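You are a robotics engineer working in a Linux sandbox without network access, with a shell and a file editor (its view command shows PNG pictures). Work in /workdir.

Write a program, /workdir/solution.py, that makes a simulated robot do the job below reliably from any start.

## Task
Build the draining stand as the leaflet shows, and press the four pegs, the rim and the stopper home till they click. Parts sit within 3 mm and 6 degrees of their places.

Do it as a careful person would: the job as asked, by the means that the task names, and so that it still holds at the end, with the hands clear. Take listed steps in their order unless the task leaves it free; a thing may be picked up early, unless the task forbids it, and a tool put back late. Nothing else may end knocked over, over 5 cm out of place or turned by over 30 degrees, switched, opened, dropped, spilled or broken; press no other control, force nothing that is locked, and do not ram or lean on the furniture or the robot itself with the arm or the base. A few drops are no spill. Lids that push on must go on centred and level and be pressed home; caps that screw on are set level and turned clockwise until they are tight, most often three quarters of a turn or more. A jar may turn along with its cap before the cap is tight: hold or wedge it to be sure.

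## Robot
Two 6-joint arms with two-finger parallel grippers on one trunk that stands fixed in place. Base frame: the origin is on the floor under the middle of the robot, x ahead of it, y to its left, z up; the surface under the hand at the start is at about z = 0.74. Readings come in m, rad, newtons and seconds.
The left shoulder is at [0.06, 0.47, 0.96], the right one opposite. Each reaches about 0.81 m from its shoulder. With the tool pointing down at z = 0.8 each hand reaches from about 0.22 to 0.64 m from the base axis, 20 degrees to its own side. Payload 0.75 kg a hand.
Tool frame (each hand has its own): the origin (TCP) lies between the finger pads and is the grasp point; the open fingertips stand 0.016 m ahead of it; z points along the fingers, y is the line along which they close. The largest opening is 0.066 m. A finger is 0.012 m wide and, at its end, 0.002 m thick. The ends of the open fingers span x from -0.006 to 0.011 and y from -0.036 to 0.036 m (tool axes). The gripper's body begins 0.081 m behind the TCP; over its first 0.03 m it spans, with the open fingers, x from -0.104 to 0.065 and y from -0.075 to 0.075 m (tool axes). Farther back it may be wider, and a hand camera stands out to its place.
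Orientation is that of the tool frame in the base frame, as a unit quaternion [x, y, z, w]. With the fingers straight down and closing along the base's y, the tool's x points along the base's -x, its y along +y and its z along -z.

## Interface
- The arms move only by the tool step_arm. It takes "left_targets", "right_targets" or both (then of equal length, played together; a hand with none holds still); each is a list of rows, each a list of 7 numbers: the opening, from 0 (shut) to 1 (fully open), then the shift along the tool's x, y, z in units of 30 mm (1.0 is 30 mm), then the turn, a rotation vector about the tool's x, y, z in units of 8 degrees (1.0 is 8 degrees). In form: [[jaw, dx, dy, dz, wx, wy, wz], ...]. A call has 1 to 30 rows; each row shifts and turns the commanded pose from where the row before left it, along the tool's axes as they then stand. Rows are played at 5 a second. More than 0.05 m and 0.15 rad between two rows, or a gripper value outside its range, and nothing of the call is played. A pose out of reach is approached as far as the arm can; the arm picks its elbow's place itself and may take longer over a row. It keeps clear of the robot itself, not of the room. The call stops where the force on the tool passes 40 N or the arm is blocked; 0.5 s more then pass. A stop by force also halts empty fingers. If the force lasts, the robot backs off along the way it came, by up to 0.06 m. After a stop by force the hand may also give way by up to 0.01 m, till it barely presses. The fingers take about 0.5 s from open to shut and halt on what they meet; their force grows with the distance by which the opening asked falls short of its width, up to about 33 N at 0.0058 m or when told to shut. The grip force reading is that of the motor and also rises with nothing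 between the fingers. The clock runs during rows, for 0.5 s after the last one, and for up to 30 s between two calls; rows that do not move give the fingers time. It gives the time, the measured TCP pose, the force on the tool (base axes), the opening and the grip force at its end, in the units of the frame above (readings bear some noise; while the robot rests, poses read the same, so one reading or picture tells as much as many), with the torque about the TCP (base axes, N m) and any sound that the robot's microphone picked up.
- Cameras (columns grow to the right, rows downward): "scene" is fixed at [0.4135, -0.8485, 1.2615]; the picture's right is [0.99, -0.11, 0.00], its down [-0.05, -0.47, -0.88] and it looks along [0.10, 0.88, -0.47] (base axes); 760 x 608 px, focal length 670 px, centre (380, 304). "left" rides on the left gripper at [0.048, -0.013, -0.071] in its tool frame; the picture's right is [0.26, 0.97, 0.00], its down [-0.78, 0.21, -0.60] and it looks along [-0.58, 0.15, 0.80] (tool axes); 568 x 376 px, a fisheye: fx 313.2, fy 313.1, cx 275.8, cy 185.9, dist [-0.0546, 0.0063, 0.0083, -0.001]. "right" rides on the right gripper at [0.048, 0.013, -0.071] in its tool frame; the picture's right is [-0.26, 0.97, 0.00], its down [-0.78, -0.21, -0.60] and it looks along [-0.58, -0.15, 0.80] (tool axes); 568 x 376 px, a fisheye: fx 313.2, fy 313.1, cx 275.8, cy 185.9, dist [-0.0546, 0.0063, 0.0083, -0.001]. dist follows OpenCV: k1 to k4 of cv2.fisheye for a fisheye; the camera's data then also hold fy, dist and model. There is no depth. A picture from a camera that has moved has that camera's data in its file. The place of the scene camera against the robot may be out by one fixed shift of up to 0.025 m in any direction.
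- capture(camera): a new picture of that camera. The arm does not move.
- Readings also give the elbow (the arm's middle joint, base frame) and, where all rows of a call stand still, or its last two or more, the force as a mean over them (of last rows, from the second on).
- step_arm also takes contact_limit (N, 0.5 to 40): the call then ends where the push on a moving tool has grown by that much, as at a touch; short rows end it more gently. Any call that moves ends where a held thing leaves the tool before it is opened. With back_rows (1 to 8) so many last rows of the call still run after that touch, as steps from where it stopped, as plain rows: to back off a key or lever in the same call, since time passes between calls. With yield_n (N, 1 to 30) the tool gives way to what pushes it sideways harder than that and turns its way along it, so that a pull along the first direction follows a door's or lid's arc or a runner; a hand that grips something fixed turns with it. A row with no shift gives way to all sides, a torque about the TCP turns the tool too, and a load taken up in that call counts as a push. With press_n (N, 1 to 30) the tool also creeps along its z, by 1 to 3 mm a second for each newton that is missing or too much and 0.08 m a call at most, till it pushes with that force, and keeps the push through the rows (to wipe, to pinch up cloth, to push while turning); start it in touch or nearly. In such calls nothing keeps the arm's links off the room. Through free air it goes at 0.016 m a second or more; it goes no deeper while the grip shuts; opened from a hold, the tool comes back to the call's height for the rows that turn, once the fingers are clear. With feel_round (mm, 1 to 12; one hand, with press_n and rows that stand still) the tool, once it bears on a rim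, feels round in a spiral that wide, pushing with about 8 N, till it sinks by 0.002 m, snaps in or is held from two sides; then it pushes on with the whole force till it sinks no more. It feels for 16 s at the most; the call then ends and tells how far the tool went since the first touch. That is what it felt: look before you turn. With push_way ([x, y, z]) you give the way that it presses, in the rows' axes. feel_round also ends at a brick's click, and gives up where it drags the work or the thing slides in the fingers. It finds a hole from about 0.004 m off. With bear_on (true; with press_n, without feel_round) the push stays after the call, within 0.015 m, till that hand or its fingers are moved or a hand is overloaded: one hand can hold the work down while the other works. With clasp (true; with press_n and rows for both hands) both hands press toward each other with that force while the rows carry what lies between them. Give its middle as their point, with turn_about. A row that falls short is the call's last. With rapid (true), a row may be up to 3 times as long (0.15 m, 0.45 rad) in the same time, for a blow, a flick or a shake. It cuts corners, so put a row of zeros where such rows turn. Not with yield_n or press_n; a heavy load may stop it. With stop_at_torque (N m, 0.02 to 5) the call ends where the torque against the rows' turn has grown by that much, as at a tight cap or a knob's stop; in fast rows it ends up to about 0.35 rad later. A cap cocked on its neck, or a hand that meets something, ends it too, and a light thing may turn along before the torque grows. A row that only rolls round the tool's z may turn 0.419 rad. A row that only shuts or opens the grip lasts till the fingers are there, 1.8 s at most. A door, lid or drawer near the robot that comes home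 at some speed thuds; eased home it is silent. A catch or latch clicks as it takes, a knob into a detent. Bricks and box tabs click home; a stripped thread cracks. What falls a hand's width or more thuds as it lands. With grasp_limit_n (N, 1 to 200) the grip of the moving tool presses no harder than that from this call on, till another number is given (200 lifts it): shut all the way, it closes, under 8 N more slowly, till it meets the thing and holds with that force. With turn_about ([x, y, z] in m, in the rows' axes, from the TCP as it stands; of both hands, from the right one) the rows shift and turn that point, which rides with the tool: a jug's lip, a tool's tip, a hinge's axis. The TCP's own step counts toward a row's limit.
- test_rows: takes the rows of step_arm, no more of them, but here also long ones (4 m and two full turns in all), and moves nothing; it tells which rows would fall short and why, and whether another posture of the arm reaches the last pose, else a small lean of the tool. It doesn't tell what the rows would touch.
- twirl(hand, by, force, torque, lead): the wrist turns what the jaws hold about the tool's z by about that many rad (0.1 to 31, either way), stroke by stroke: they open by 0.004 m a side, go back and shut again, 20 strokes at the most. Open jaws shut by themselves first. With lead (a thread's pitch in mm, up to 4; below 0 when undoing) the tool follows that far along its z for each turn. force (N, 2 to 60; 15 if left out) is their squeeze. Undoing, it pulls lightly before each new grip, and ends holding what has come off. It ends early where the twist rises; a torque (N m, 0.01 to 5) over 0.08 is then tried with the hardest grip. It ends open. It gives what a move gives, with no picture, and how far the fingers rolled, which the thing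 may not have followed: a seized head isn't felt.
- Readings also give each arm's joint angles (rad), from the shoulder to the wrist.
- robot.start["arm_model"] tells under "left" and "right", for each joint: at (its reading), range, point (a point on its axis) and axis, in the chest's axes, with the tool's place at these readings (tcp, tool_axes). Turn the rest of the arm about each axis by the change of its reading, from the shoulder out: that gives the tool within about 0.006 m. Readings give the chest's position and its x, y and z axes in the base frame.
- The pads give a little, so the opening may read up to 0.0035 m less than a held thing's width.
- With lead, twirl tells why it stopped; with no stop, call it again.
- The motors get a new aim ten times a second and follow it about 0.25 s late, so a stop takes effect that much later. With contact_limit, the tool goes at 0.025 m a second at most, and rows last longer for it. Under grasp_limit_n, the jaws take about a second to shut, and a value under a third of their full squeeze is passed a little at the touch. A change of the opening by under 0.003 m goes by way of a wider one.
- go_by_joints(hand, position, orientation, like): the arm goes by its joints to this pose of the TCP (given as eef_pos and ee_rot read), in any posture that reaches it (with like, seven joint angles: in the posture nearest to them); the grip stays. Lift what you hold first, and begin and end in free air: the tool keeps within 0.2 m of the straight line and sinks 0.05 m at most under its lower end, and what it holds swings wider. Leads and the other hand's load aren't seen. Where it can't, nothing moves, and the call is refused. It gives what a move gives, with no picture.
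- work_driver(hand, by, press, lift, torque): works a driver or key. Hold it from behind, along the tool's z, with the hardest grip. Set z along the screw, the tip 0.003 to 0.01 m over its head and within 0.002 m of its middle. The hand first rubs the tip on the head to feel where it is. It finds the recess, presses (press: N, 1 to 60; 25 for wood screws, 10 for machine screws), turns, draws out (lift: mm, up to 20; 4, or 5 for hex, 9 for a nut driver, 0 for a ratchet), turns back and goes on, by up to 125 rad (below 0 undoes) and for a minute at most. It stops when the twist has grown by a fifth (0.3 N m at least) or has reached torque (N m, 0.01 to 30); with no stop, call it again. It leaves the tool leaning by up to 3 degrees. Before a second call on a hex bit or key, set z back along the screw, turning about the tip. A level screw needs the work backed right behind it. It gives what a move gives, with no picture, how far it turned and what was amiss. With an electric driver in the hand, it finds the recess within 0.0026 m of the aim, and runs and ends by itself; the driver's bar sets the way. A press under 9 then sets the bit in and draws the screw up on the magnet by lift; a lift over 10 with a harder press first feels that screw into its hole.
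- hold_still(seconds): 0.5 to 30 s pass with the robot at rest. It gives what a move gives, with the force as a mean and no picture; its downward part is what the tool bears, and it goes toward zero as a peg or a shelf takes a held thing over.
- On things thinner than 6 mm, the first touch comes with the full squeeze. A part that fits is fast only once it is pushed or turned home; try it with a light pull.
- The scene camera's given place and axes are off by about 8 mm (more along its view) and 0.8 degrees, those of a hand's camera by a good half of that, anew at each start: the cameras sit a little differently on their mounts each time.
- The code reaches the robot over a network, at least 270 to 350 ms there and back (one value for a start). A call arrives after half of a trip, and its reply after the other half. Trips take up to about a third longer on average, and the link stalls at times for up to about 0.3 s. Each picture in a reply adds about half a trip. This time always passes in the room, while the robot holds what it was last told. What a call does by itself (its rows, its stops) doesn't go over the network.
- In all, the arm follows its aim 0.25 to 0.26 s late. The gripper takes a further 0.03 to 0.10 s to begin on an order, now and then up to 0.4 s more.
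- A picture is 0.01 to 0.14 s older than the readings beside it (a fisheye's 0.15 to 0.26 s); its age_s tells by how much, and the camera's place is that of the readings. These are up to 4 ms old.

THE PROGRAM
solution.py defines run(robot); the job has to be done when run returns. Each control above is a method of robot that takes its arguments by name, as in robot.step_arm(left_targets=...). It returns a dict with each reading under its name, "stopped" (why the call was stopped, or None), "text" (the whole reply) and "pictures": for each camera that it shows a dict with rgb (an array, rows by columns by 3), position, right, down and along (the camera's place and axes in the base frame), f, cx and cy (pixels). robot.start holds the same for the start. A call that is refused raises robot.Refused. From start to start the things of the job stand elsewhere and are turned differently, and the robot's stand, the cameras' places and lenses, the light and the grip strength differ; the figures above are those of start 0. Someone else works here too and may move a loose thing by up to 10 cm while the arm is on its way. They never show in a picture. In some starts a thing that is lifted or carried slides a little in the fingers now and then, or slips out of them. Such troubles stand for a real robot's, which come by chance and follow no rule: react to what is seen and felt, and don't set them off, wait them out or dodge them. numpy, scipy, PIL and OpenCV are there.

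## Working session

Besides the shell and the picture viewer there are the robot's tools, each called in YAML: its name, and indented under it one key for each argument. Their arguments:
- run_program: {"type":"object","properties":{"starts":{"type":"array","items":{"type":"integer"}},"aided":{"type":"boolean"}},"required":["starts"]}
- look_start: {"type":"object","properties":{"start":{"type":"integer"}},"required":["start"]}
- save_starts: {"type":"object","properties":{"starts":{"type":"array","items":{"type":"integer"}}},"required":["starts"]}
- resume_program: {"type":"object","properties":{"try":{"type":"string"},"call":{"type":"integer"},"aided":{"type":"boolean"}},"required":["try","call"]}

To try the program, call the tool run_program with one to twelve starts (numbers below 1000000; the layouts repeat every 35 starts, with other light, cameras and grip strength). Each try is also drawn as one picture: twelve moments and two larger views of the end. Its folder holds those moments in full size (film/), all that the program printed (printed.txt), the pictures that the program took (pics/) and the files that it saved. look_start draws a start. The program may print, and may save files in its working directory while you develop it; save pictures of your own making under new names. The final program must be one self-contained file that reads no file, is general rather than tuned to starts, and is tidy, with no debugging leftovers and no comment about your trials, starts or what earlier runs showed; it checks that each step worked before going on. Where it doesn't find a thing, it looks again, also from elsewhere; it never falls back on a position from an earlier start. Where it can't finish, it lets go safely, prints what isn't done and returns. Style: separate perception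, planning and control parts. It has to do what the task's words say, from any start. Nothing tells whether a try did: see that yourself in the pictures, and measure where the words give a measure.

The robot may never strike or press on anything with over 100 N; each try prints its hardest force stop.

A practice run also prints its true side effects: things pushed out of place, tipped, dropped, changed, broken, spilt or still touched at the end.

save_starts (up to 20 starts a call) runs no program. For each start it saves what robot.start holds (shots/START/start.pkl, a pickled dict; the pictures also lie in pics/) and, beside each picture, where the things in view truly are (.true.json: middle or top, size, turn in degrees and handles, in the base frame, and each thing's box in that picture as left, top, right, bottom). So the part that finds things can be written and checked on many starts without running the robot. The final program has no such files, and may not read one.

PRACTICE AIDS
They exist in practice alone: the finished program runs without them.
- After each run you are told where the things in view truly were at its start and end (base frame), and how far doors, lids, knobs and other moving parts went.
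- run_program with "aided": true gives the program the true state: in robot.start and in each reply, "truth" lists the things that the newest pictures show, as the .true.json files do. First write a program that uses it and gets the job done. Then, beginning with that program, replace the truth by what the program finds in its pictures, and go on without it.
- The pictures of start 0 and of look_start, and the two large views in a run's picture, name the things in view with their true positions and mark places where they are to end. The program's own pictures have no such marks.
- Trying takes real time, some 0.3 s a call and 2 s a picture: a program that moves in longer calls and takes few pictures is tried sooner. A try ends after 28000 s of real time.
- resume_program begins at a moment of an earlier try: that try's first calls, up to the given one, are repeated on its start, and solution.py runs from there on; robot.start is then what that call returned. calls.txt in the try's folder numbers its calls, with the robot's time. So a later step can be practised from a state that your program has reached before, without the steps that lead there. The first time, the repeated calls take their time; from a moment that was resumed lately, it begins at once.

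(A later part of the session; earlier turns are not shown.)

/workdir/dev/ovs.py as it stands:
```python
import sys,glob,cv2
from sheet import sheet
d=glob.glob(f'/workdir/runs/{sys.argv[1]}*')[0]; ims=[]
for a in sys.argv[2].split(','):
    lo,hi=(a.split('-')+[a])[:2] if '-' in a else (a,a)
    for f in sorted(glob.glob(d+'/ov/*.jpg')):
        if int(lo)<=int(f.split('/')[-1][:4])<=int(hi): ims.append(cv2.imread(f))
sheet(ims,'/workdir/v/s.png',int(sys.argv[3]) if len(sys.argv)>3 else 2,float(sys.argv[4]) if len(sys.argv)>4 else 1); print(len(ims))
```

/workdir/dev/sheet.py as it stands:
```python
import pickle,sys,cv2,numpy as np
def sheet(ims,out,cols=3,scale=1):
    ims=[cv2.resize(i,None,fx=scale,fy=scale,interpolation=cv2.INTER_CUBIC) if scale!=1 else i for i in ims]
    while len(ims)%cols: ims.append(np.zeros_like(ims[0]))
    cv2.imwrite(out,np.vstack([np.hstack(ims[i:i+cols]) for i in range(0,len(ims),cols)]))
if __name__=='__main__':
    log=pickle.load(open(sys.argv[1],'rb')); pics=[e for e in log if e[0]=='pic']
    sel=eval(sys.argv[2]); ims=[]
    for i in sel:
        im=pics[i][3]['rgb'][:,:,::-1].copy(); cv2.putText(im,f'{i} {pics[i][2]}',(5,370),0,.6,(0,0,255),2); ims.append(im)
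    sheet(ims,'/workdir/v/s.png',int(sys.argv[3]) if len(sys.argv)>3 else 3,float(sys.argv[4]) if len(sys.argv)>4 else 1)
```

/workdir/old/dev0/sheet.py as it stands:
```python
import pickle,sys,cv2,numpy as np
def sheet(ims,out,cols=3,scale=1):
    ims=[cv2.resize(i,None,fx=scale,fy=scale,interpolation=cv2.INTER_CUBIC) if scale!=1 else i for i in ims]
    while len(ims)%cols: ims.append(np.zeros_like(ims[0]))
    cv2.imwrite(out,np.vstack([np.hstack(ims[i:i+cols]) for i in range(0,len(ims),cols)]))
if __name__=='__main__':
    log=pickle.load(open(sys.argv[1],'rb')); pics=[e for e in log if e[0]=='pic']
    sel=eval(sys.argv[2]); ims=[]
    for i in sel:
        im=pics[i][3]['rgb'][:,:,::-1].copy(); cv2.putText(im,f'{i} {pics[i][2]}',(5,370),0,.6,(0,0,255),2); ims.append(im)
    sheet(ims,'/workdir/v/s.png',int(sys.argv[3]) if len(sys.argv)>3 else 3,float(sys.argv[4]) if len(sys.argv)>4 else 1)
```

```bash
cd /workdir/runs; for s in 30 32; do echo "#### $s"; grep -n "checkpoint peg bar" 018_start$s/say.txt; awk '/checkpoint peg bar/{f=1} f' 018_start$s/say.txt | grep -v "settle\|aligned\|pecked\|press\|watch\|held\|gripped\|grip peg [lr]" | cut -c1-170 | head -60; done; grep -h "inspect peg bar" 018*/say.txt
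```

```text
#### 30
185:297 == checkpoint peg bar real 1053 cpu 83
277:410 == checkpoint peg bar real 1737 cpu 121
297 == checkpoint peg bar real 1053 cpu 83
297 base shift [-0.  0.  0.]
297  grip peg bar left cost 0.1 (0, 0, np.float64(11.0)) lean 0 gap 45
310    over ['base', 'peg bar']: miss 1.39 h 27.3 tilt 0.5 l0.85 r0.92 F [-3.1  3.5 -0.8] gap 27.3
319    left True False rel [-34.34 -61.37   6.73]: miss 0.58 h 0.1 tilt 0.3 l0.95 r0.72 
319 == checkpoint peg real 1124 cpu 88
332    over ['base', 'peg']: miss 2.83 h 31.3 tilt 1.5 l1.00 r1.00 F [ -7.2 -10.9  -0.8] gap 12.5
338    heard snap
342    left True True rel [-99.64 -61.57  11.12]: miss 0.73 h 0.4 tilt 0.5 l0.91 r0.85 
342 == checkpoint peg real 1232 cpu 93
353    over ['base', 'peg']: miss 0.82 h 30.6 tilt 0.6 l0.93 r0.96 F [-2.2 -3.3 -0.5] gap 12.4
363    heard snap
367    left True True rel [-56.21 -61.38  11.16]: miss 0.10 h 0.5 tilt 0.3 l0.84 r0.94 
367 == checkpoint peg real 1513 cpu 102
377    over ['base', 'peg']: miss 1.70 h 31.9 tilt 0.8 l0.94 r0.99 F [-3.1 -3.8 -1.9] gap 12.7
382    heard snap
386    left True True rel [-12.65 -61.    11.07]: miss 0.86 h 0.4 tilt 0.5 l0.94 r0.87 
386 == checkpoint peg real 1613 cpu 107
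397    over ['base', 'peg']: miss 2.58 h 31.9 tilt 0.4 l0.87 r0.82 F [-6.  -9.7 -2.1] gap 12.8
401    heard snap
405    left True True rel [ 31.35 -60.59  10.68]: miss 1.00 h -0.0 tilt 0.4 l0.89 r0.77 
410    inspect rail 175 0.63 [0.42 0.39 0.33]
410    inspect rail 230 0.92 [0.33 0.2  0.25]
410    inspect hoop 107 0.86 [ 0.5  -0.05  0.16]
410    inspect hoop 78 0.86 [ 0.72 -0.01  0.17]
410    inspect hoop 70 0.92 [0.33 0.07 0.18]
410    inspect hoop 82 0.92 [0.32 0.09 0.18]
410    inspect hoop 76 0.88 [ 0.23 -0.04  0.11]
410    inspect hoop 116 0.96 [0.47 0.05 0.17]
410    inspect grid 0 0.00 [0.71 0.09 0.18]
410    inspect sleeve 43 0.75 [ 0.41 -0.23  0.2 ]
410    inspect peg bar 54 0.24 [ 2.78 -0.07  0.75]
410 == checkpoint peg bar real 1737 cpu 121
424    found peg bar 0.54 [376.46  56.38 768.85] T1
439    found peg bar 0.52 [376.43  56.3  768.82] T1
473    found peg bar 0.58 [376.84  55.44 782.16] T129
473  direct None staged inf
473  grip peg bar left cost 2.3 (0, np.float64(10.0), np.float64(10.0)) lean 4 gap 37
475    MOVED peg bar [-3.56 -0.06 -4.25  0.67 -9.67 -0.  ] 16 0.22 -> 68 0.94
475 SETBACK the peg bar lies otherwise than it seemed
475  direct None staged inf
475  grip peg bar left cost 1.5 (0, np.float64(10.0), np.float64(10.0)) lean 8 gap 37
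480 SETBACK the grip on the peg bar is 1 mm wide
482  direct None staged inf
482  grip peg bar left cost 1.5 (0, np.float64(10.0), np.float64(10.0)) lean 8 gap 37
487 SETBACK the grip on the peg bar is 1 mm wide
489  direct None staged inf
489  grip peg bar left cost 1.3 (0, np.float64(-10.0), np.float64(10.0)) lean 7 gap 37
496 SETBACK the grip on the peg bar is 1 mm wide
499  direct None staged inf
499  grip peg bar left cost 1.6 (0, np.float64(-10.0), np.float64(10.0)) lean 4 gap 37
501    MOVED peg bar [-0.12 -5.9  -3.3  -2.25 -6.96  0.27] 55 0.65 -> 72 0.86
501 SETBACK the peg bar lies otherwise than it seemed
513    found peg bar 0.59 [373.69  47.72 773.73] T110
526    found peg bar 0.56 [371.28  55.48 780.9 ] T129
526  direct None staged inf
526  grip peg bar left cost 1.6 (0, np.float64(10.0), np.float64(10.0)) lean 4 gap 37
530    MOVED peg bar [ 2.81 -0.   -4.   -0.44  9.18 -0.03] 22 0.27 -> 73 0.87
530 SETBACK the peg bar lies otherwise than it seemed
530  direct None staged inf
#### 32
191:309 == checkpoint peg bar real 1105 cpu 95
276:414 == checkpoint peg bar real 1736 cpu 143
309 == checkpoint peg bar real 1105 cpu 95
309 base shift [-0.  0.  0.]
309  grip peg bar left cost 0.1 (0, 0, np.float64(11.0)) lean 0 gap 45
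323    over ['base', 'peg bar']: miss 1.40 h 28.3 tilt 1.2 l0.79 r0.86 F [-0.7  1.5 -1. ] gap 27.3
332    left True False rel [-33.71 -61.63   6.73]: miss 0.45 h -0.1 tilt 0.7 l0.86 r0.89 
332 == checkpoint peg real 1180 cpu 103
344    over ['base', 'peg']: miss 0.94 h 34.6 tilt 1.2 l0.73 r0.98 F [-0.2 -2.  -0.5] gap 12.8
347    heard snap
351    left True True rel [-98.83 -62.24  11.65]: miss 0.86 h 0.9 tilt 0.9 l0.79 r0.86 
351 == checkpoint peg real 1313 cpu 111
361    over ['base', 'peg']: miss 0.74 h 33.2 tilt 0.1 l0.75 r0.95 F [0.2 0.7 1.6] gap 13.0
366    heard snap
370    left True True rel [-55.44 -61.93  12.09]: miss 0.09 h 1.4 tilt 0.4 l0.87 r0.86 
370 == checkpoint peg real 1510 cpu 118
382    over ['base', 'peg']: miss 0.39 h 31.4 tilt 0.4 l0.70 r0.90 F [-3.5 -7.  -2.6] gap 13.0
386    heard snap
390    left True True rel [-11.41 -62.66  11.32]: miss 0.73 h 0.6 tilt 0.6 l0.72 r0.84 
390 == checkpoint peg real 1609 cpu 128
401    over ['base', 'peg']: miss 0.63 h 31.5 tilt 0.9 l0.71 r1.00 F [ -9.1 -11.4  -2.9] gap 12.8
406    heard snap
410    left True True rel [ 31.67 -62.01  11.15]: miss 0.47 h 0.5 tilt 1.1 l0.80 r0.87 
414    inspect rail 377 0.92 [0.34 0.29 0.16]
414    inspect rail 266 0.86 [0.2  0.22 0.31]
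414    inspect hoop 200 0.95 [0.31 0.17 0.19]
414    inspect hoop 134 0.95 [0.36 0.21 0.25]
414    inspect hoop 133 0.95 [0.35 0.13 0.22]
414    inspect hoop 169 0.90 [0.34 0.02 0.11]
414    inspect hoop 115 0.84 [0.44 0.15 0.29]
414    inspect hoop 98 0.81 [0.3  0.13 0.16]
414    inspect grid 0 0.00 [ 0.36 -0.13  1.17]
414    inspect sleeve 138 0.79 [ 0.59 -0.25  0.16]
414    inspect peg bar 24 0.18 [0.34 0.07 0.57]
414 == checkpoint peg bar real 1736 cpu 143
428    found peg bar 0.57 [364.25  48.88 769.01] T1
441    found peg bar 0.53 [364.26  48.89 769.01] T1
476    found peg bar 0.56 [361.18  49.44 781.59] T128
476  direct None staged inf
476  grip peg bar left cost 2.3 (0, np.float64(10.0), np.float64(10.0)) lean 6 gap 37
478    MOVED peg bar [ 1.83  0.02 -3.1  -0.07  6.69 -0.08] 20 0.27 -> 67 0.90
481 SETBACK the grip on the peg bar is 2 mm wide
483  direct None staged inf
483  grip peg bar left cost 1.6 (0, np.float64(10.0), np.float64(10.0)) lean 1 gap 37
488 SETBACK the grip on the peg bar is 2 mm wide
490  direct None staged inf
490  grip peg bar left cost 1.6 (0, np.float64(10.0), np.float64(10.0)) lean 3 gap 37
492    MOVED peg bar [ 0.07 -0.01 -1.57 -0.16  3.32  0.09] 55 0.80 -> 63 0.93
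495 SETBACK the grip on the peg bar is 2 mm wide
497  direct None staged inf
497  grip peg bar left cost 1.5 (0, np.float64(10.0), np.float64(10.0)) lean 7 gap 37
502 SETBACK the grip on the peg bar is 2 mm wide
504  direct None staged inf
504  grip peg bar left cost 1.6 (0, np.float64(10.0), np.float64(10.0)) lean 5 gap 37
509 SETBACK the grip on the peg bar is 0 mm wide
511  direct None staged inf
511  grip peg bar left cost 1.6 (0, np.float64(10.0), np.float64(10.0)) lean 5 gap 37
513    MOVED peg bar [-0.22  0.02 -1.4   0.04  2.71  0.09] 49 0.71 -> 65 0.96
517 SETBACK the grip on the peg bar is 1 mm wide
519  direct None staged inf
519  grip peg bar left cost 1.4 (0, np.float64(10.0), np.float64(10.0)) lean 7 gap 37
521    MOVED peg bar [-0.1  -0.04  2.03  0.19 -4.66  0.02] 45 0.64 -> 65 0.91
460    inspect peg bar 121 0.42 [0.4  0.07 0.22]
455    inspect peg bar 153 0.50 [ 0.06 -0.13  0.11]
445    inspect peg bar 109 0.39 [1.44 0.04 1.31]
455    inspect peg bar 82 0.45 [5.81 1.66 3.73]
481    inspect peg bar 52 0.34 [4.43 0.31 8.05]
418    inspect peg bar 86 0.38 [0.26 0.1  0.1 ]
423    inspect peg bar 123 0.34 [0.72 0.21 0.1 ]
444    inspect peg bar 118 0.45 [1.05 1.23 0.48]
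410    inspect peg bar 54 0.24 [ 2.78 -0.07  0.75]
451    inspect peg bar 48 0.36 [4.24 1.16 9.34]
414    inspect peg bar 24 0.18 [0.34 0.07 0.57]
523    inspect peg bar 96 0.34 [5.44 4.   2.83]
```

```bash
cd /workdir/dev; ls ../runs/018_start32/ov | tail -75 | head -20 | tr '\n' ' '; python ovs.py 018_start32 409-410,413-414 2 1.0; for s in 23 31 82; do echo "## $s"; awk '/inspect peg bar/{f=1} f' ../runs/018_start$s/say.txt | cut -c1-170 | head -30; done
```

```text
0227r.jpg 0229r.jpg 0234r.jpg 0237r.jpg 0238l.jpg 0245r.jpg 0246l.jpg 0250r.jpg 0255r.jpg 0258r.jpg 0259l.jpg 0267r.jpg 0268l.jpg 0270r.jpg 0275r.jpg 0278r.jpg 0279l.jpg 0288r.jpg 0289l.jpg 0291r.jpg 4
## 23
481    inspect peg bar 52 0.34 [4.43 0.31 8.05]
481 == checkpoint peg bar real 2014 cpu 132
481  direct 2.9027863005510213 staged 4.072912035268669
481  grip peg bar left cost 2.9 (0, 0, np.float64(18.5)) lean 8 gap 45
485    settle [-0.15 -0.59 -1.1 ]
486    gripped 28.0 of 28.0
488    held 0.87 gap 27.6
489    watch 0.10 -> 0.64
492    over ['base', 'peg bar']: miss 2.66 h 27.8 tilt 4.1 l0.71 r0.71 F [ 14.6 -16.1  -2.6] gap 27.6
493    settle [-0.08 -0.24  3.11  0.5  -0.23  3.19]
494    settle [-0.53  0.87 -6.39 -0.96  0.86 -5.22]
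495    settle [-0.51  0.38 -1.46 -0.44  0.38 -1.38]
495    aligned: miss 0.63 h 15.6 tilt 0.1  F [ 5.6 -5.5 -4.6] gap 27.6
496    pecked: miss 0.55 h 10.2 tilt 0.1  F [-4.9  3.9  1.3] gap 27.6
498    settle [-0.96  0.69 -0.36 -0.33  0.7  -0.1 ]
499    settle [ 1.82 -1.49  4.73  1.92 -1.49  3.94]
500    settle [-0.23  0.47 -1.22 -0.07  0.47 -0.17]
500    aligned: miss 0.52 h 16.8 tilt 0.4  F [-12.4  13.4  -1.8] gap 27.6
501    pecked: miss 0.30 h 5.7 tilt 0.1  F [ 12.  -12.1  -0.5] gap 27.6
502    press 3: miss 0.54 h -0.1 tilt 0.2  F [-1.4  0.8 11.8] gap 27.6
506    left True False rel [-33.07 -62.27   7.18]: miss 1.20 h 0.7 tilt 0.7 l0.84 r0.55 
508 == checkpoint  real 2180 cpu 158
## 31
451    inspect peg bar 48 0.36 [4.24 1.16 9.34]
451 == checkpoint peg bar real 1982 cpu 160
451  grip peg bar left cost 1.8 (0, 0, np.float64(18.5)) lean 9 gap 45
456    settle [ 1.55 -0.76  0.54]
457    settle [-0.48  1.11  0.15]
458    gripped 28.4 of 28.0
460    held 0.77 gap 28.4
462    watch 0.00 -> 0.63
465    over ['base', 'peg bar']: miss 1.27 h 26.8 tilt 0.5 l0.90 r0.72 F [ 5.9 -7.4 -3.6] gap 28.3
466    settle [ 1.2  -0.14  2.59  0.96 -0.14  1.7 ]
467    settle [ 0.66  0.66 -1.06  0.44  0.66 -0.42]
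468    settle [-0.83  0.73 -1.37 -0.29  0.73 -1.26]
468    aligned: miss 1.11 h 15.7 tilt 0.1  F [ 4.2 -4.7 -4. ] gap 28.3
469    pecked: miss 1.73 h 11.8 tilt 0.4  F [-8.3  8.   1.9] gap 27.6
471    settle [-0.31  0.82 -1.38 -0.    0.82 -0.55]
472    settle [ 1.59 -1.46  0.48  1.36 -1.46 -0.25]
473    settle [ 1.45  0.19 -0.3   1.23  0.19  0.01]
473    aligned: miss 1.46 h 17.0 tilt 0.3  F [ 8.  -7.8 -2.7] gap 27.6
474    pecked: miss 1.81 h 11.5 tilt 0.4  F [-2.2  4.3  3.3] gap 27.6
476    settle [-0.01  0.18 -2.63 -0.23  0.18 -2.12]
477    settle [-0.04  1.84 -0.81 -0.26  1.84 -0.55]
478    settle [-0.52  0.93 -0.42 -0.75  0.93 -0.69]
478    aligned: miss 1.20 h 16.6 tilt 0.2  F [-0.1  0.7 -1. ] gap 27.6
479    pecked: miss 0.64 h 10.6 tilt 0.1  F [-5.7  5.4  4.2] gap 27.6
480 SETBACK the peg bar does not enter its seat
483    watch 0.00 -> 0.64
486    over ['base', 'peg bar']: miss 2.89 h 29.3 tilt 0.9 l0.89 r0.38 F [-5.9  6.3 -1.6] gap 27.2
487    settle [ 1.75  0.66 -0.8   1.76  0.66 -0.57]
488    settle [-1.99 -1.24 -1.01 -1.99 -1.24 -1.09]
489    settle [-0.03 -0.57  0.21 -0.03 -0.58 -0.11]
## 82
523    inspect peg bar 96 0.34 [5.44 4.   2.83]
523 == checkpoint peg bar real 2100 cpu 199
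523  grip peg bar left cost 1.7 (0, 0, np.float64(18.5)) lean 3 gap 45
525    MOVED peg bar [ 4.03  0.87 -2.52  1.02  0.4  -0.26] 3 0.04 -> 66 0.96
527    settle [-0.6   0.33  0.2 ]
528    gripped 27.5 of 28.0
529    press 3: miss 1.26 h -1.1 tilt 0.2  F [ 4.7 -4.7 13.1] gap 27.4
533    left True False rel [-32.35 -61.81   6.64]: miss 1.76 h 1.4 tilt 0.8 l0.82 r0.08 
535 == checkpoint  real 2160 cpu 201
```

View /workdir/v/s.png

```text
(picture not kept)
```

```bash
cd /workdir; cat src/e_fitting.py src/d_camera.py
```

```text
from d_camera import *  # DEV
# ======================================================================================
# Perception, part 2: laying a shape over a picture until its edges fit.
# ======================================================================================

EDGE_NOISE = 0.7            # px, of one edge sample
OUTLINE_BIAS = 0.25         # px by which blur may swell or shrink a whole outline


def shown_edges(picture, shape, place, others):
    """The edges of a thing that a picture should show, and their share of all that face the camera.

    An outline does not count where something of its own colour lies behind it.
    """
    eye = picture.pose[:3, 3]
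    edges = shape.edges(carry(inverse(place), eye))
    points = carry(place, edges.point)
    keep, sights = picture.open_at(picture.project(points)), unit(points - eye)
    for other, other_place in others:
        if keep.any():
            back, alike = inverse(other_place), (edges.kind[keep] == OUTLINE) & np.isin(edges.colour[keep], list(other.colours))
            ends = points[keep] + np.where(alike, 0.5, -3 * MM)[:, None] * sights[keep]
            keep[keep] = ~other.hides(carry(back, eye), carry(back, ends), -1 * MM if other is MAT.shape else 0.9 * MM)
    return edges[keep], edges.weight[keep].sum() / max(edges.weight.sum(), 1e-9)


class Overlay:
    """Edges as they show in a picture, and how they move there with a step of their thing."""

    def __init__(self, picture, edges, place):
        self.edges = edges
        points = carry(place, edges.point)
        self.pixels = picture.project(points)
        shift = np.stack([(picture.project(points + 1e-5 * axis) - self.pixels) / 1e-5 for axis in np.eye(3)], axis=2)
        self.motion = np.concatenate([shift, np.cross((points - place[:3, 3])[:, None], shift)], axis=2)
        normals = unit(np.einsum("nij,nj->ni", shift, edges.tangent @ place[:3, :3].T))[:, ::-1] * (1, -1)
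        inward = np.einsum("nij,nj->ni", shift, edges.inward @ place[:3, :3].T)
        self.normals = np.where((np.sum(normals * inward, axis=1) > 0)[:, None], -normals, normals)
        self.slope = np.einsum("ni,nij->nj", self.normals, self.motion)

    def doubt(self, covariance):
        """By how many pixels the edges may be off."""
        return float(np.sqrt(np.mean(np.sum(self.slope @ covariance * self.slope, axis=1))))


@dataclass
class Fit:
    """Where a thing fits a picture best, what that tells about its pose, and how well it fits."""
    pose: np.ndarray
    information: np.ndarray
    pull: np.ndarray            # the gradient that the edges still have against the prior
    share: float                # the share of the thing's edges that show
    shown: float                # the number of edge samples that show
    found: float                # the number of those that were found in their places
    surprise: float             # the distance from the prior, in standard deviations
    overlay: Overlay  # DEV
    hits: np.ndarray  # DEV

    @property
    def agreement(self):
        return self.found / self.shown


def merit(fit):
    return fit.found * fit.agreement if fit else 0.0


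class Blobs:
    """A picture's colour maps, blurred to several scales, for finding a thing from far off."""

    def __init__(self, picture, maps=None):
        self.picture, self.maps, self.blurred = picture, dict(maps or {}), {}

    def map(self, colour, scale):
        picture = self.picture
        if colour not in self.maps:
            self.maps[colour] = spot_map(picture, picture.spots) if colour == STEEL else picture.colours[colour]
        if (colour, scale) not in self.blurred:
            known = (picture.blocked == 0).astype(np.float32)
            size = (2 * int(scale * 1.2) + 1,) * 2
            total, count = (cv2.blur(cv2.blur(m, size), size) for m in (self.maps[colour] * known, known))
            self.blurred[colour, scale] = total / np.maximum(count, 0.05)
        return self.blurred[colour, scale]

    def scores(self, overlay, steps, scale):
        """How well the outlines fit the colours after each of many steps."""
        edges = overlay.edges
        pixels = overlay.pixels + (steps @ overlay.motion.reshape(-1, 6).T).reshape(len(steps), -1, 2)
        usable = self.picture.open_at(pixels.reshape(-1, 2)).reshape(pixels.shape[:2])
        response = np.zeros(pixels.shape[:2])
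        for colour in np.unique(edges.colour):
            mine = edges.colour == colour
            image, across = self.map(colour, scale), overlay.normals[mine] * (scale + 1.5)
            if colour == STEEL:
                response[:, mine] = sample(image, pixels[:, mine])
            else:
                response[:, mine] = sample(image, pixels[:, mine] - across) - sample(image, pixels[:, mine] + across)
        return np.mean(response * usable, axis=1)


def spot_map(picture, spots):
    image = np.zeros((picture.height, picture.width), np.float32)
    for spot in spots.astype(int):
        cv2.circle(image, tuple(map(int, spot)), 3, 1.0, -1)
    return image


def coarse_overlay(picture, shape, place, others):
    edges, _ = shown_edges(picture, shape, place, others)
    edges = edges[(edges.kind == OUTLINE) | (edges.kind == SPOT)]
    return Overlay(picture, edges[::len(edges) // 130 + 1], place) if len(edges) >= 8 else None


def search(blobs, shape, place, covariance, others):
    """The pose within the prior at which a thing's outline fits the colours best, by annealed sampling."""
    random = np.random.default_rng(0)
    stiffness, spread, best = np.linalg.inv(covariance), covariance, place
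    for _ in range(7):
        overlay = coarse_overlay(blobs.picture, shape, best, others)
        if overlay is None:
            break
        doubt = overlay.doubt(spread)
        scale = 8 if doubt > 14 else 4 if doubt > 6 else 2 if doubt > 2.5 else 1
        steps = random.standard_normal((500, 6)) @ np.linalg.cholesky(spread).T
        steps[0] = 0
        offsets = steps + difference(best, place)
        scores = blobs.scores(overlay, steps, scale)
        scores -= 0.006 * max(scores.max(), 0.05) * np.sum(offsets @ stiffness * offsets, axis=1)
        elite = steps[np.argsort(-scores)[:30]]
        best = nudged(best, elite[:5].mean(axis=0))
        spread = 0.8 * np.cov(elite.T) + 0.1 * spread
        if doubt < 1.5:
            break
    return best


def refine(picture, shape, start, place, covariance, others, reaches):
    """Pulls a thing from a starting pose onto the nearest edges; place and covariance are its prior."""
    stiffness = np.zeros((7, 7))
    stiffness[:6, :6], stiffness[6, 6] = np.linalg.inv(covariance), OUTLINE_BIAS ** -2
    best = start
    for k, reach in enumerate(reaches):
        if k == 0 or k == len(reaches) - 1 or reaches[k - 1] > 4:
            edges, share = shown_edges(picture, shape, best, others)
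            if len(edges) < 8:
                return None
        overlay = Overlay(picture, edges, best)
        offset, strength = picture.find_edges(overlay.pixels, overlay.normals, edges, reach)
        slope = np.c_[overlay.slope, edges.kind == OUTLINE]
        step, prior = np.zeros(7), np.r_[difference(best, place), 0]
        for width in np.maximum(np.array([1, 0.6, 0.4, 0.3]) * reach, 0.9):
            weight = strength * edges.weight / (1 + ((offset - slope @ step) / width) ** 2) ** 2 / max(EDGE_NOISE, reach / 4) ** 2
            information = slope.T @ (slope * weight[:, None])
            step = np.linalg.solve(information + stiffness, slope.T @ (weight * offset) - stiffness @ prior)
        best = nudged(best, step[:6])
    hits = edges.weight * ramp(strength, 0.1, 0.5) * (np.abs(offset - slope @ step) < 1.1)
    information = information[:6, :6] - np.outer(information[6, :6], information[6, :6]) / (information[6, 6] + stiffness[6, 6])
    moved = difference(best, place)
    pull = stiffness[:6, :6] @ moved
    return Fit(best, information, pull, share, edges.weight.sum(), hits.sum(), float(np.sqrt(moved @ pull)), overlay, hits)  # DEV
    return Fit(best, information, pull, share, edges.weight.sum(), hits.sum(), float(np.sqrt(moved @ pull)))


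def align(picture, shape, place, covariance, others=(), blobs=None):
    """The best fit of a thing in a picture, given its prior; None if too little of it shows."""
    edges, _ = shown_edges(picture, shape, place, others)
    if len(edges) < 8:
        return None
    doubt = Overlay(picture, edges, place).doubt(covariance)
    if doubt < 1.0:
        return refine(picture, shape, place, place, covariance, others, (3, 2))
    fits = [refine(picture, shape, place, place, covariance, others, (8, 5, 3, 2) if doubt > 2 else (5, 3, 2))]
    if doubt > 3 and (doubt > 6 or fits[0] is None or fits[0].agreement < 0.7):
        start = search(blobs or Blobs(picture), shape, place, covariance, others)
        fits.append(refine(picture, shape, start, place, covariance, others, (3, 3, 2, 2) if shape is SLEEVE.shape else (7, 4, 3, 2)))
    return max(fits, key=merit)
from c_parts import *  # DEV
# ======================================================================================
# Perception, part 1: pictures, colours and edges.
# ======================================================================================


class Picture:
    """One picture of a hand's fisheye camera, with its colour maps and the place of the camera."""

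    def __init__(self, data, cast=(0, 0)):
        self.data = data
        self.rgb = np.asarray(data["rgb"])
        self.focal = np.array([data["f"], data.get("fy", data["f"])])
        self.centre = np.array([data["cx"], data["cy"]]) - 0.5
        self.dist = np.array(data["dist"])
        axes = np.array([data["right"], data["down"], data["along"]]).T
        self.told = pose(data["position"], Rotation.from_matrix(axes).as_matrix())
        self.pose = self.told
        self.height, self.width = self.rgb.shape[:2]
        self.smooth = cv2.GaussianBlur(self.rgb.astype(np.float32), (0, 0), 0.7)
        self.blocked = np.zeros((self.height, self.width), np.uint8)
        self.colours = self.classify(cast)

    def tints(self):
        """By how much each pixel is more red and more blue than it is green."""
        logs = np.log(cv2.GaussianBlur(self.smooth, (0, 0), 0.8) + 6)
        return logs[..., ::2] - logs[..., 1:2]

    def classify(self, cast):
        """How well each pixel fits each colour, from 0 to 1, given the camera's colour cast."""
        red, blue = np.moveaxis(self.tints() - np.float32(cast), -1, 0)
        warm = red - blue
        bright = np.maximum(np.maximum(self.smooth[..., 0], self.smooth[..., 1]), self.smooth[..., 2])
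        return {
            GREEN: ramp(-np.maximum(red, blue), 0.14, 0.32),
            WOOD: ramp(warm, 0.13, 0.29) * ramp(red, -0.10, 0.0) * ramp(red, 0.40, 0.26),
            BROWN: ramp(red, 0.17, 0.28) * ramp(red, 0.7, 0.55),
            WHITE: ramp(np.abs(warm), 0.38, 0.24) * ramp(np.abs(red + blue), 0.45, 0.3) * ramp(bright, 70, 120),
            BLACK: ramp(bright, 72, 44) * ramp(np.abs(warm), 0.42, 0.24) * ramp(red + blue, -0.5, -0.3),
            BLUE: ramp(-warm, 0.16, 0.30) * ramp(-warm, 0.78, 0.64),
            STEEL: ramp(warm, 0.42, 0.28) * ramp(red + blue, -0.45, -0.3),
        }

    @cached_property
    def spots(self):
        """The middles of small dark spots that lie in groups on a grey or bluish ground."""
        shade = np.log(self.smooth[..., 2] + 12)
        lines = (np.ones((1, 11)), np.ones((11, 1)), np.eye(9), np.eye(9)[::-1])
        dips = [cv2.morphologyEx(shade, cv2.MORPH_CLOSE, line.astype(np.uint8)) - shade for line in lines]
        least, most = (cv2.GaussianBlur(pick(dips, axis=0), (0, 0), 0.8) for pick in (np.min, np.max))
        ground = cv2.blur(self.colours[STEEL], (11, 11))
        peaks = (least > 0.06) & (least > 0.35 * most) & (least >= cv2.dilate(least, np.ones((5, 5))))
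        rows, columns = np.nonzero(peaks & (ground > 0.9) & (self.blocked == 0))
        spots = np.c_[columns, rows].astype(float)
        if len(spots) < 6:
            return spots[:0]
        groups = spots[np.argsort(np.linalg.norm(spots[:, None] - spots, axis=2), axis=1)[:, :6]]
        long, wide = np.linalg.svd(groups - groups.mean(axis=1, keepdims=True), compute_uv=False).T
        return spots[(wide > 0.3 * long) & (long < 70)]

    def pixels(self, points):
        """Where points, given in the camera's frame, show."""
        off = np.maximum(np.hypot(points[:, 0], points[:, 1]), 1e-12)
        angle = np.arctan2(off, points[:, 2])
        return points[:, :2] * (self.bend(angle) / off)[:, None] * self.focal + self.centre

    def bend(self, angle):
        square = np.minimum(angle, 1.4) ** 2
        k = self.dist
        return angle * (1 + square * (k[0] + square * (k[1] + square * (k[2] + square * k[3]))))

    def project(self, points):
        return self.pixels(carry(inverse(self.pose), np.atleast_2d(points)))

    def sights(self, pixels):
        """The lines of sight of pixels, in the base frame."""
        flat = (np.atleast_2d(pixels) - self.centre) / self.focal
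        off = np.maximum(np.linalg.norm(flat, axis=1), 1e-9)
        table = np.linspace(0, 1.4, 400)
        angle = np.interp(off, self.bend(table), table)
        return np.c_[flat * (np.sin(angle) / off)[:, None], np.cos(angle)] @ self.pose[:3, :3].T

    def on_level(self, pixels, z):
        """Where the lines of sight of pixels meet the level plane at height z."""
        ways = self.sights(pixels)
        return self.pose[:3, 3] + ways * ((z - self.pose[2, 3]) / np.minimum(ways[:, 2], -1e-3))[:, None]

    def block_out(self, hulls):
        """Marks the pixels behind convex pieces, given by their corners, and those outside the lens's circle."""
        mask = np.zeros_like(self.blocked)
        between = np.linspace(0, 1, 8, endpoint=False)[None, :, None]
        for hull in hulls:
            points = carry(inverse(self.pose), hull)
            if points[:, 2].max() > 0.005:
                points[:, 2] = np.maximum(points[:, 2], 0.002)
                order = cv2.convexHull((points[:, :2] / points[:, 2:]).astype(np.float32), returnPoints=False)[:, 0]
                ways = unit(points[order])
                line = (ways[:, None] * (1 - between) + np.roll(ways, -1, axis=0)[:, None] * between).reshape(-1, 3)
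                cv2.fillPoly(mask, [np.rint(self.pixels(line)).astype(np.int32)], 1)
        rows, columns = np.ogrid[:self.height, :self.width]
        mask[np.hypot(columns - self.centre[0], rows - self.centre[1]) > 1.0 * self.focal[0]] = 1
        self.blocked = cv2.dilate(mask, cv2.getStructuringElement(cv2.MORPH_ELLIPSE, (11, 11)))

    def open_at(self, pixels, border=4):
        """Which pixels lie in the picture and not behind the robot."""
        column, row = np.rint(np.clip(pixels, -1, 1e4)).astype(int).T
        inside = (column >= border) & (column < self.width - border) & (row >= border) & (row < self.height - border)
        inside[inside] = self.blocked[row[inside], column[inside]] == 0
        return inside

    def find_edges(self, pixels, normals, edges, reach):
        """Along each normal, the offset (px) of the best edge of the right kind, and its strength."""
        stride = 0.5 if reach <= 6 else 1.0
        side, half = int(2.5 / stride), int(1 / stride)
        offsets = np.arange(-int(reach / stride) - side - 1, int(reach / stride) + side + 2) * stride
        places = pixels[:, None] + offsets[None, :, None] * normals[:, None]
        along = normals[:, None, ::-1] * (1, -1) * np.where(edges.kind == SPOT, 0.3, 1.0)[:, None, None]
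        rgb = sum(sample(self.smooth, places + k * along) for k in (-1, 0, 1)) / 3
        own = np.zeros(places.shape[:2], np.float32)
        for colour in np.unique(edges.colour):
            own[edges.colour == colour] = sample(self.colours[colour], places[edges.colour == colour])

        def at(values, shift):
            return values[:, side + shift:len(offsets) - side + shift]

        fall = at(rgb, -half) - at(rgb, half)
        level = 25 + 0.5 * (at(rgb, -half) + at(rgb, half)).max(axis=2)
        by_colour = ((edges.kind == OUTLINE) & (edges.colour != WHITE) & (edges.colour != BLACK))[:, None]
        dark = ((edges.kind == OUTLINE) & (edges.colour == BLACK))[:, None]
        steep = np.where(by_colour | (edges.kind == SEAM)[:, None], np.linalg.norm(fall, axis=2),
                         np.maximum(fall.mean(axis=2) * np.where(dark, -1.7, 1.7), 0))
        parting = np.maximum(ramp(at(own, -side) - at(own, side), 0.1, 0.6), 0.4 * ramp(steep / level, 0.2, 0.4))
        gate = at(own, -side) * np.where(by_colour, parting, 1)
        peak = (steep[:, 1:-1] >= steep[:, :-2]) & (steep[:, 1:-1] > steep[:, 2:])
        contrast = (steep / level)[:, 1:-1]
        strength = peak * gate[:, 1:-1] * ramp(contrast, 0.04, 0.18)
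        centres = offsets[side + 1:-side - 1]
        best = np.argmax(strength * (0.4 + np.minimum(contrast, 0.8)) / (1 + (centres / reach) ** 2), axis=1)
        rows = np.arange(len(pixels))
        a, b, c = (steep[rows, best + k] for k in range(3))
        found = centres[best] + stride * 0.5 * (a - c) / np.minimum(a - 2 * b + c, -1e-6) * peak[rows, best]
        return found, strength[rows, best] * self.open_at(pixels + found[:, None] * normals, 2)


def sample(image, pixels):
    """The values of an image at a table of pixels."""
    return cv2.remap(image, pixels.astype(np.float32), None, cv2.INTER_LINEAR, borderMode=cv2.BORDER_REPLICATE)
```

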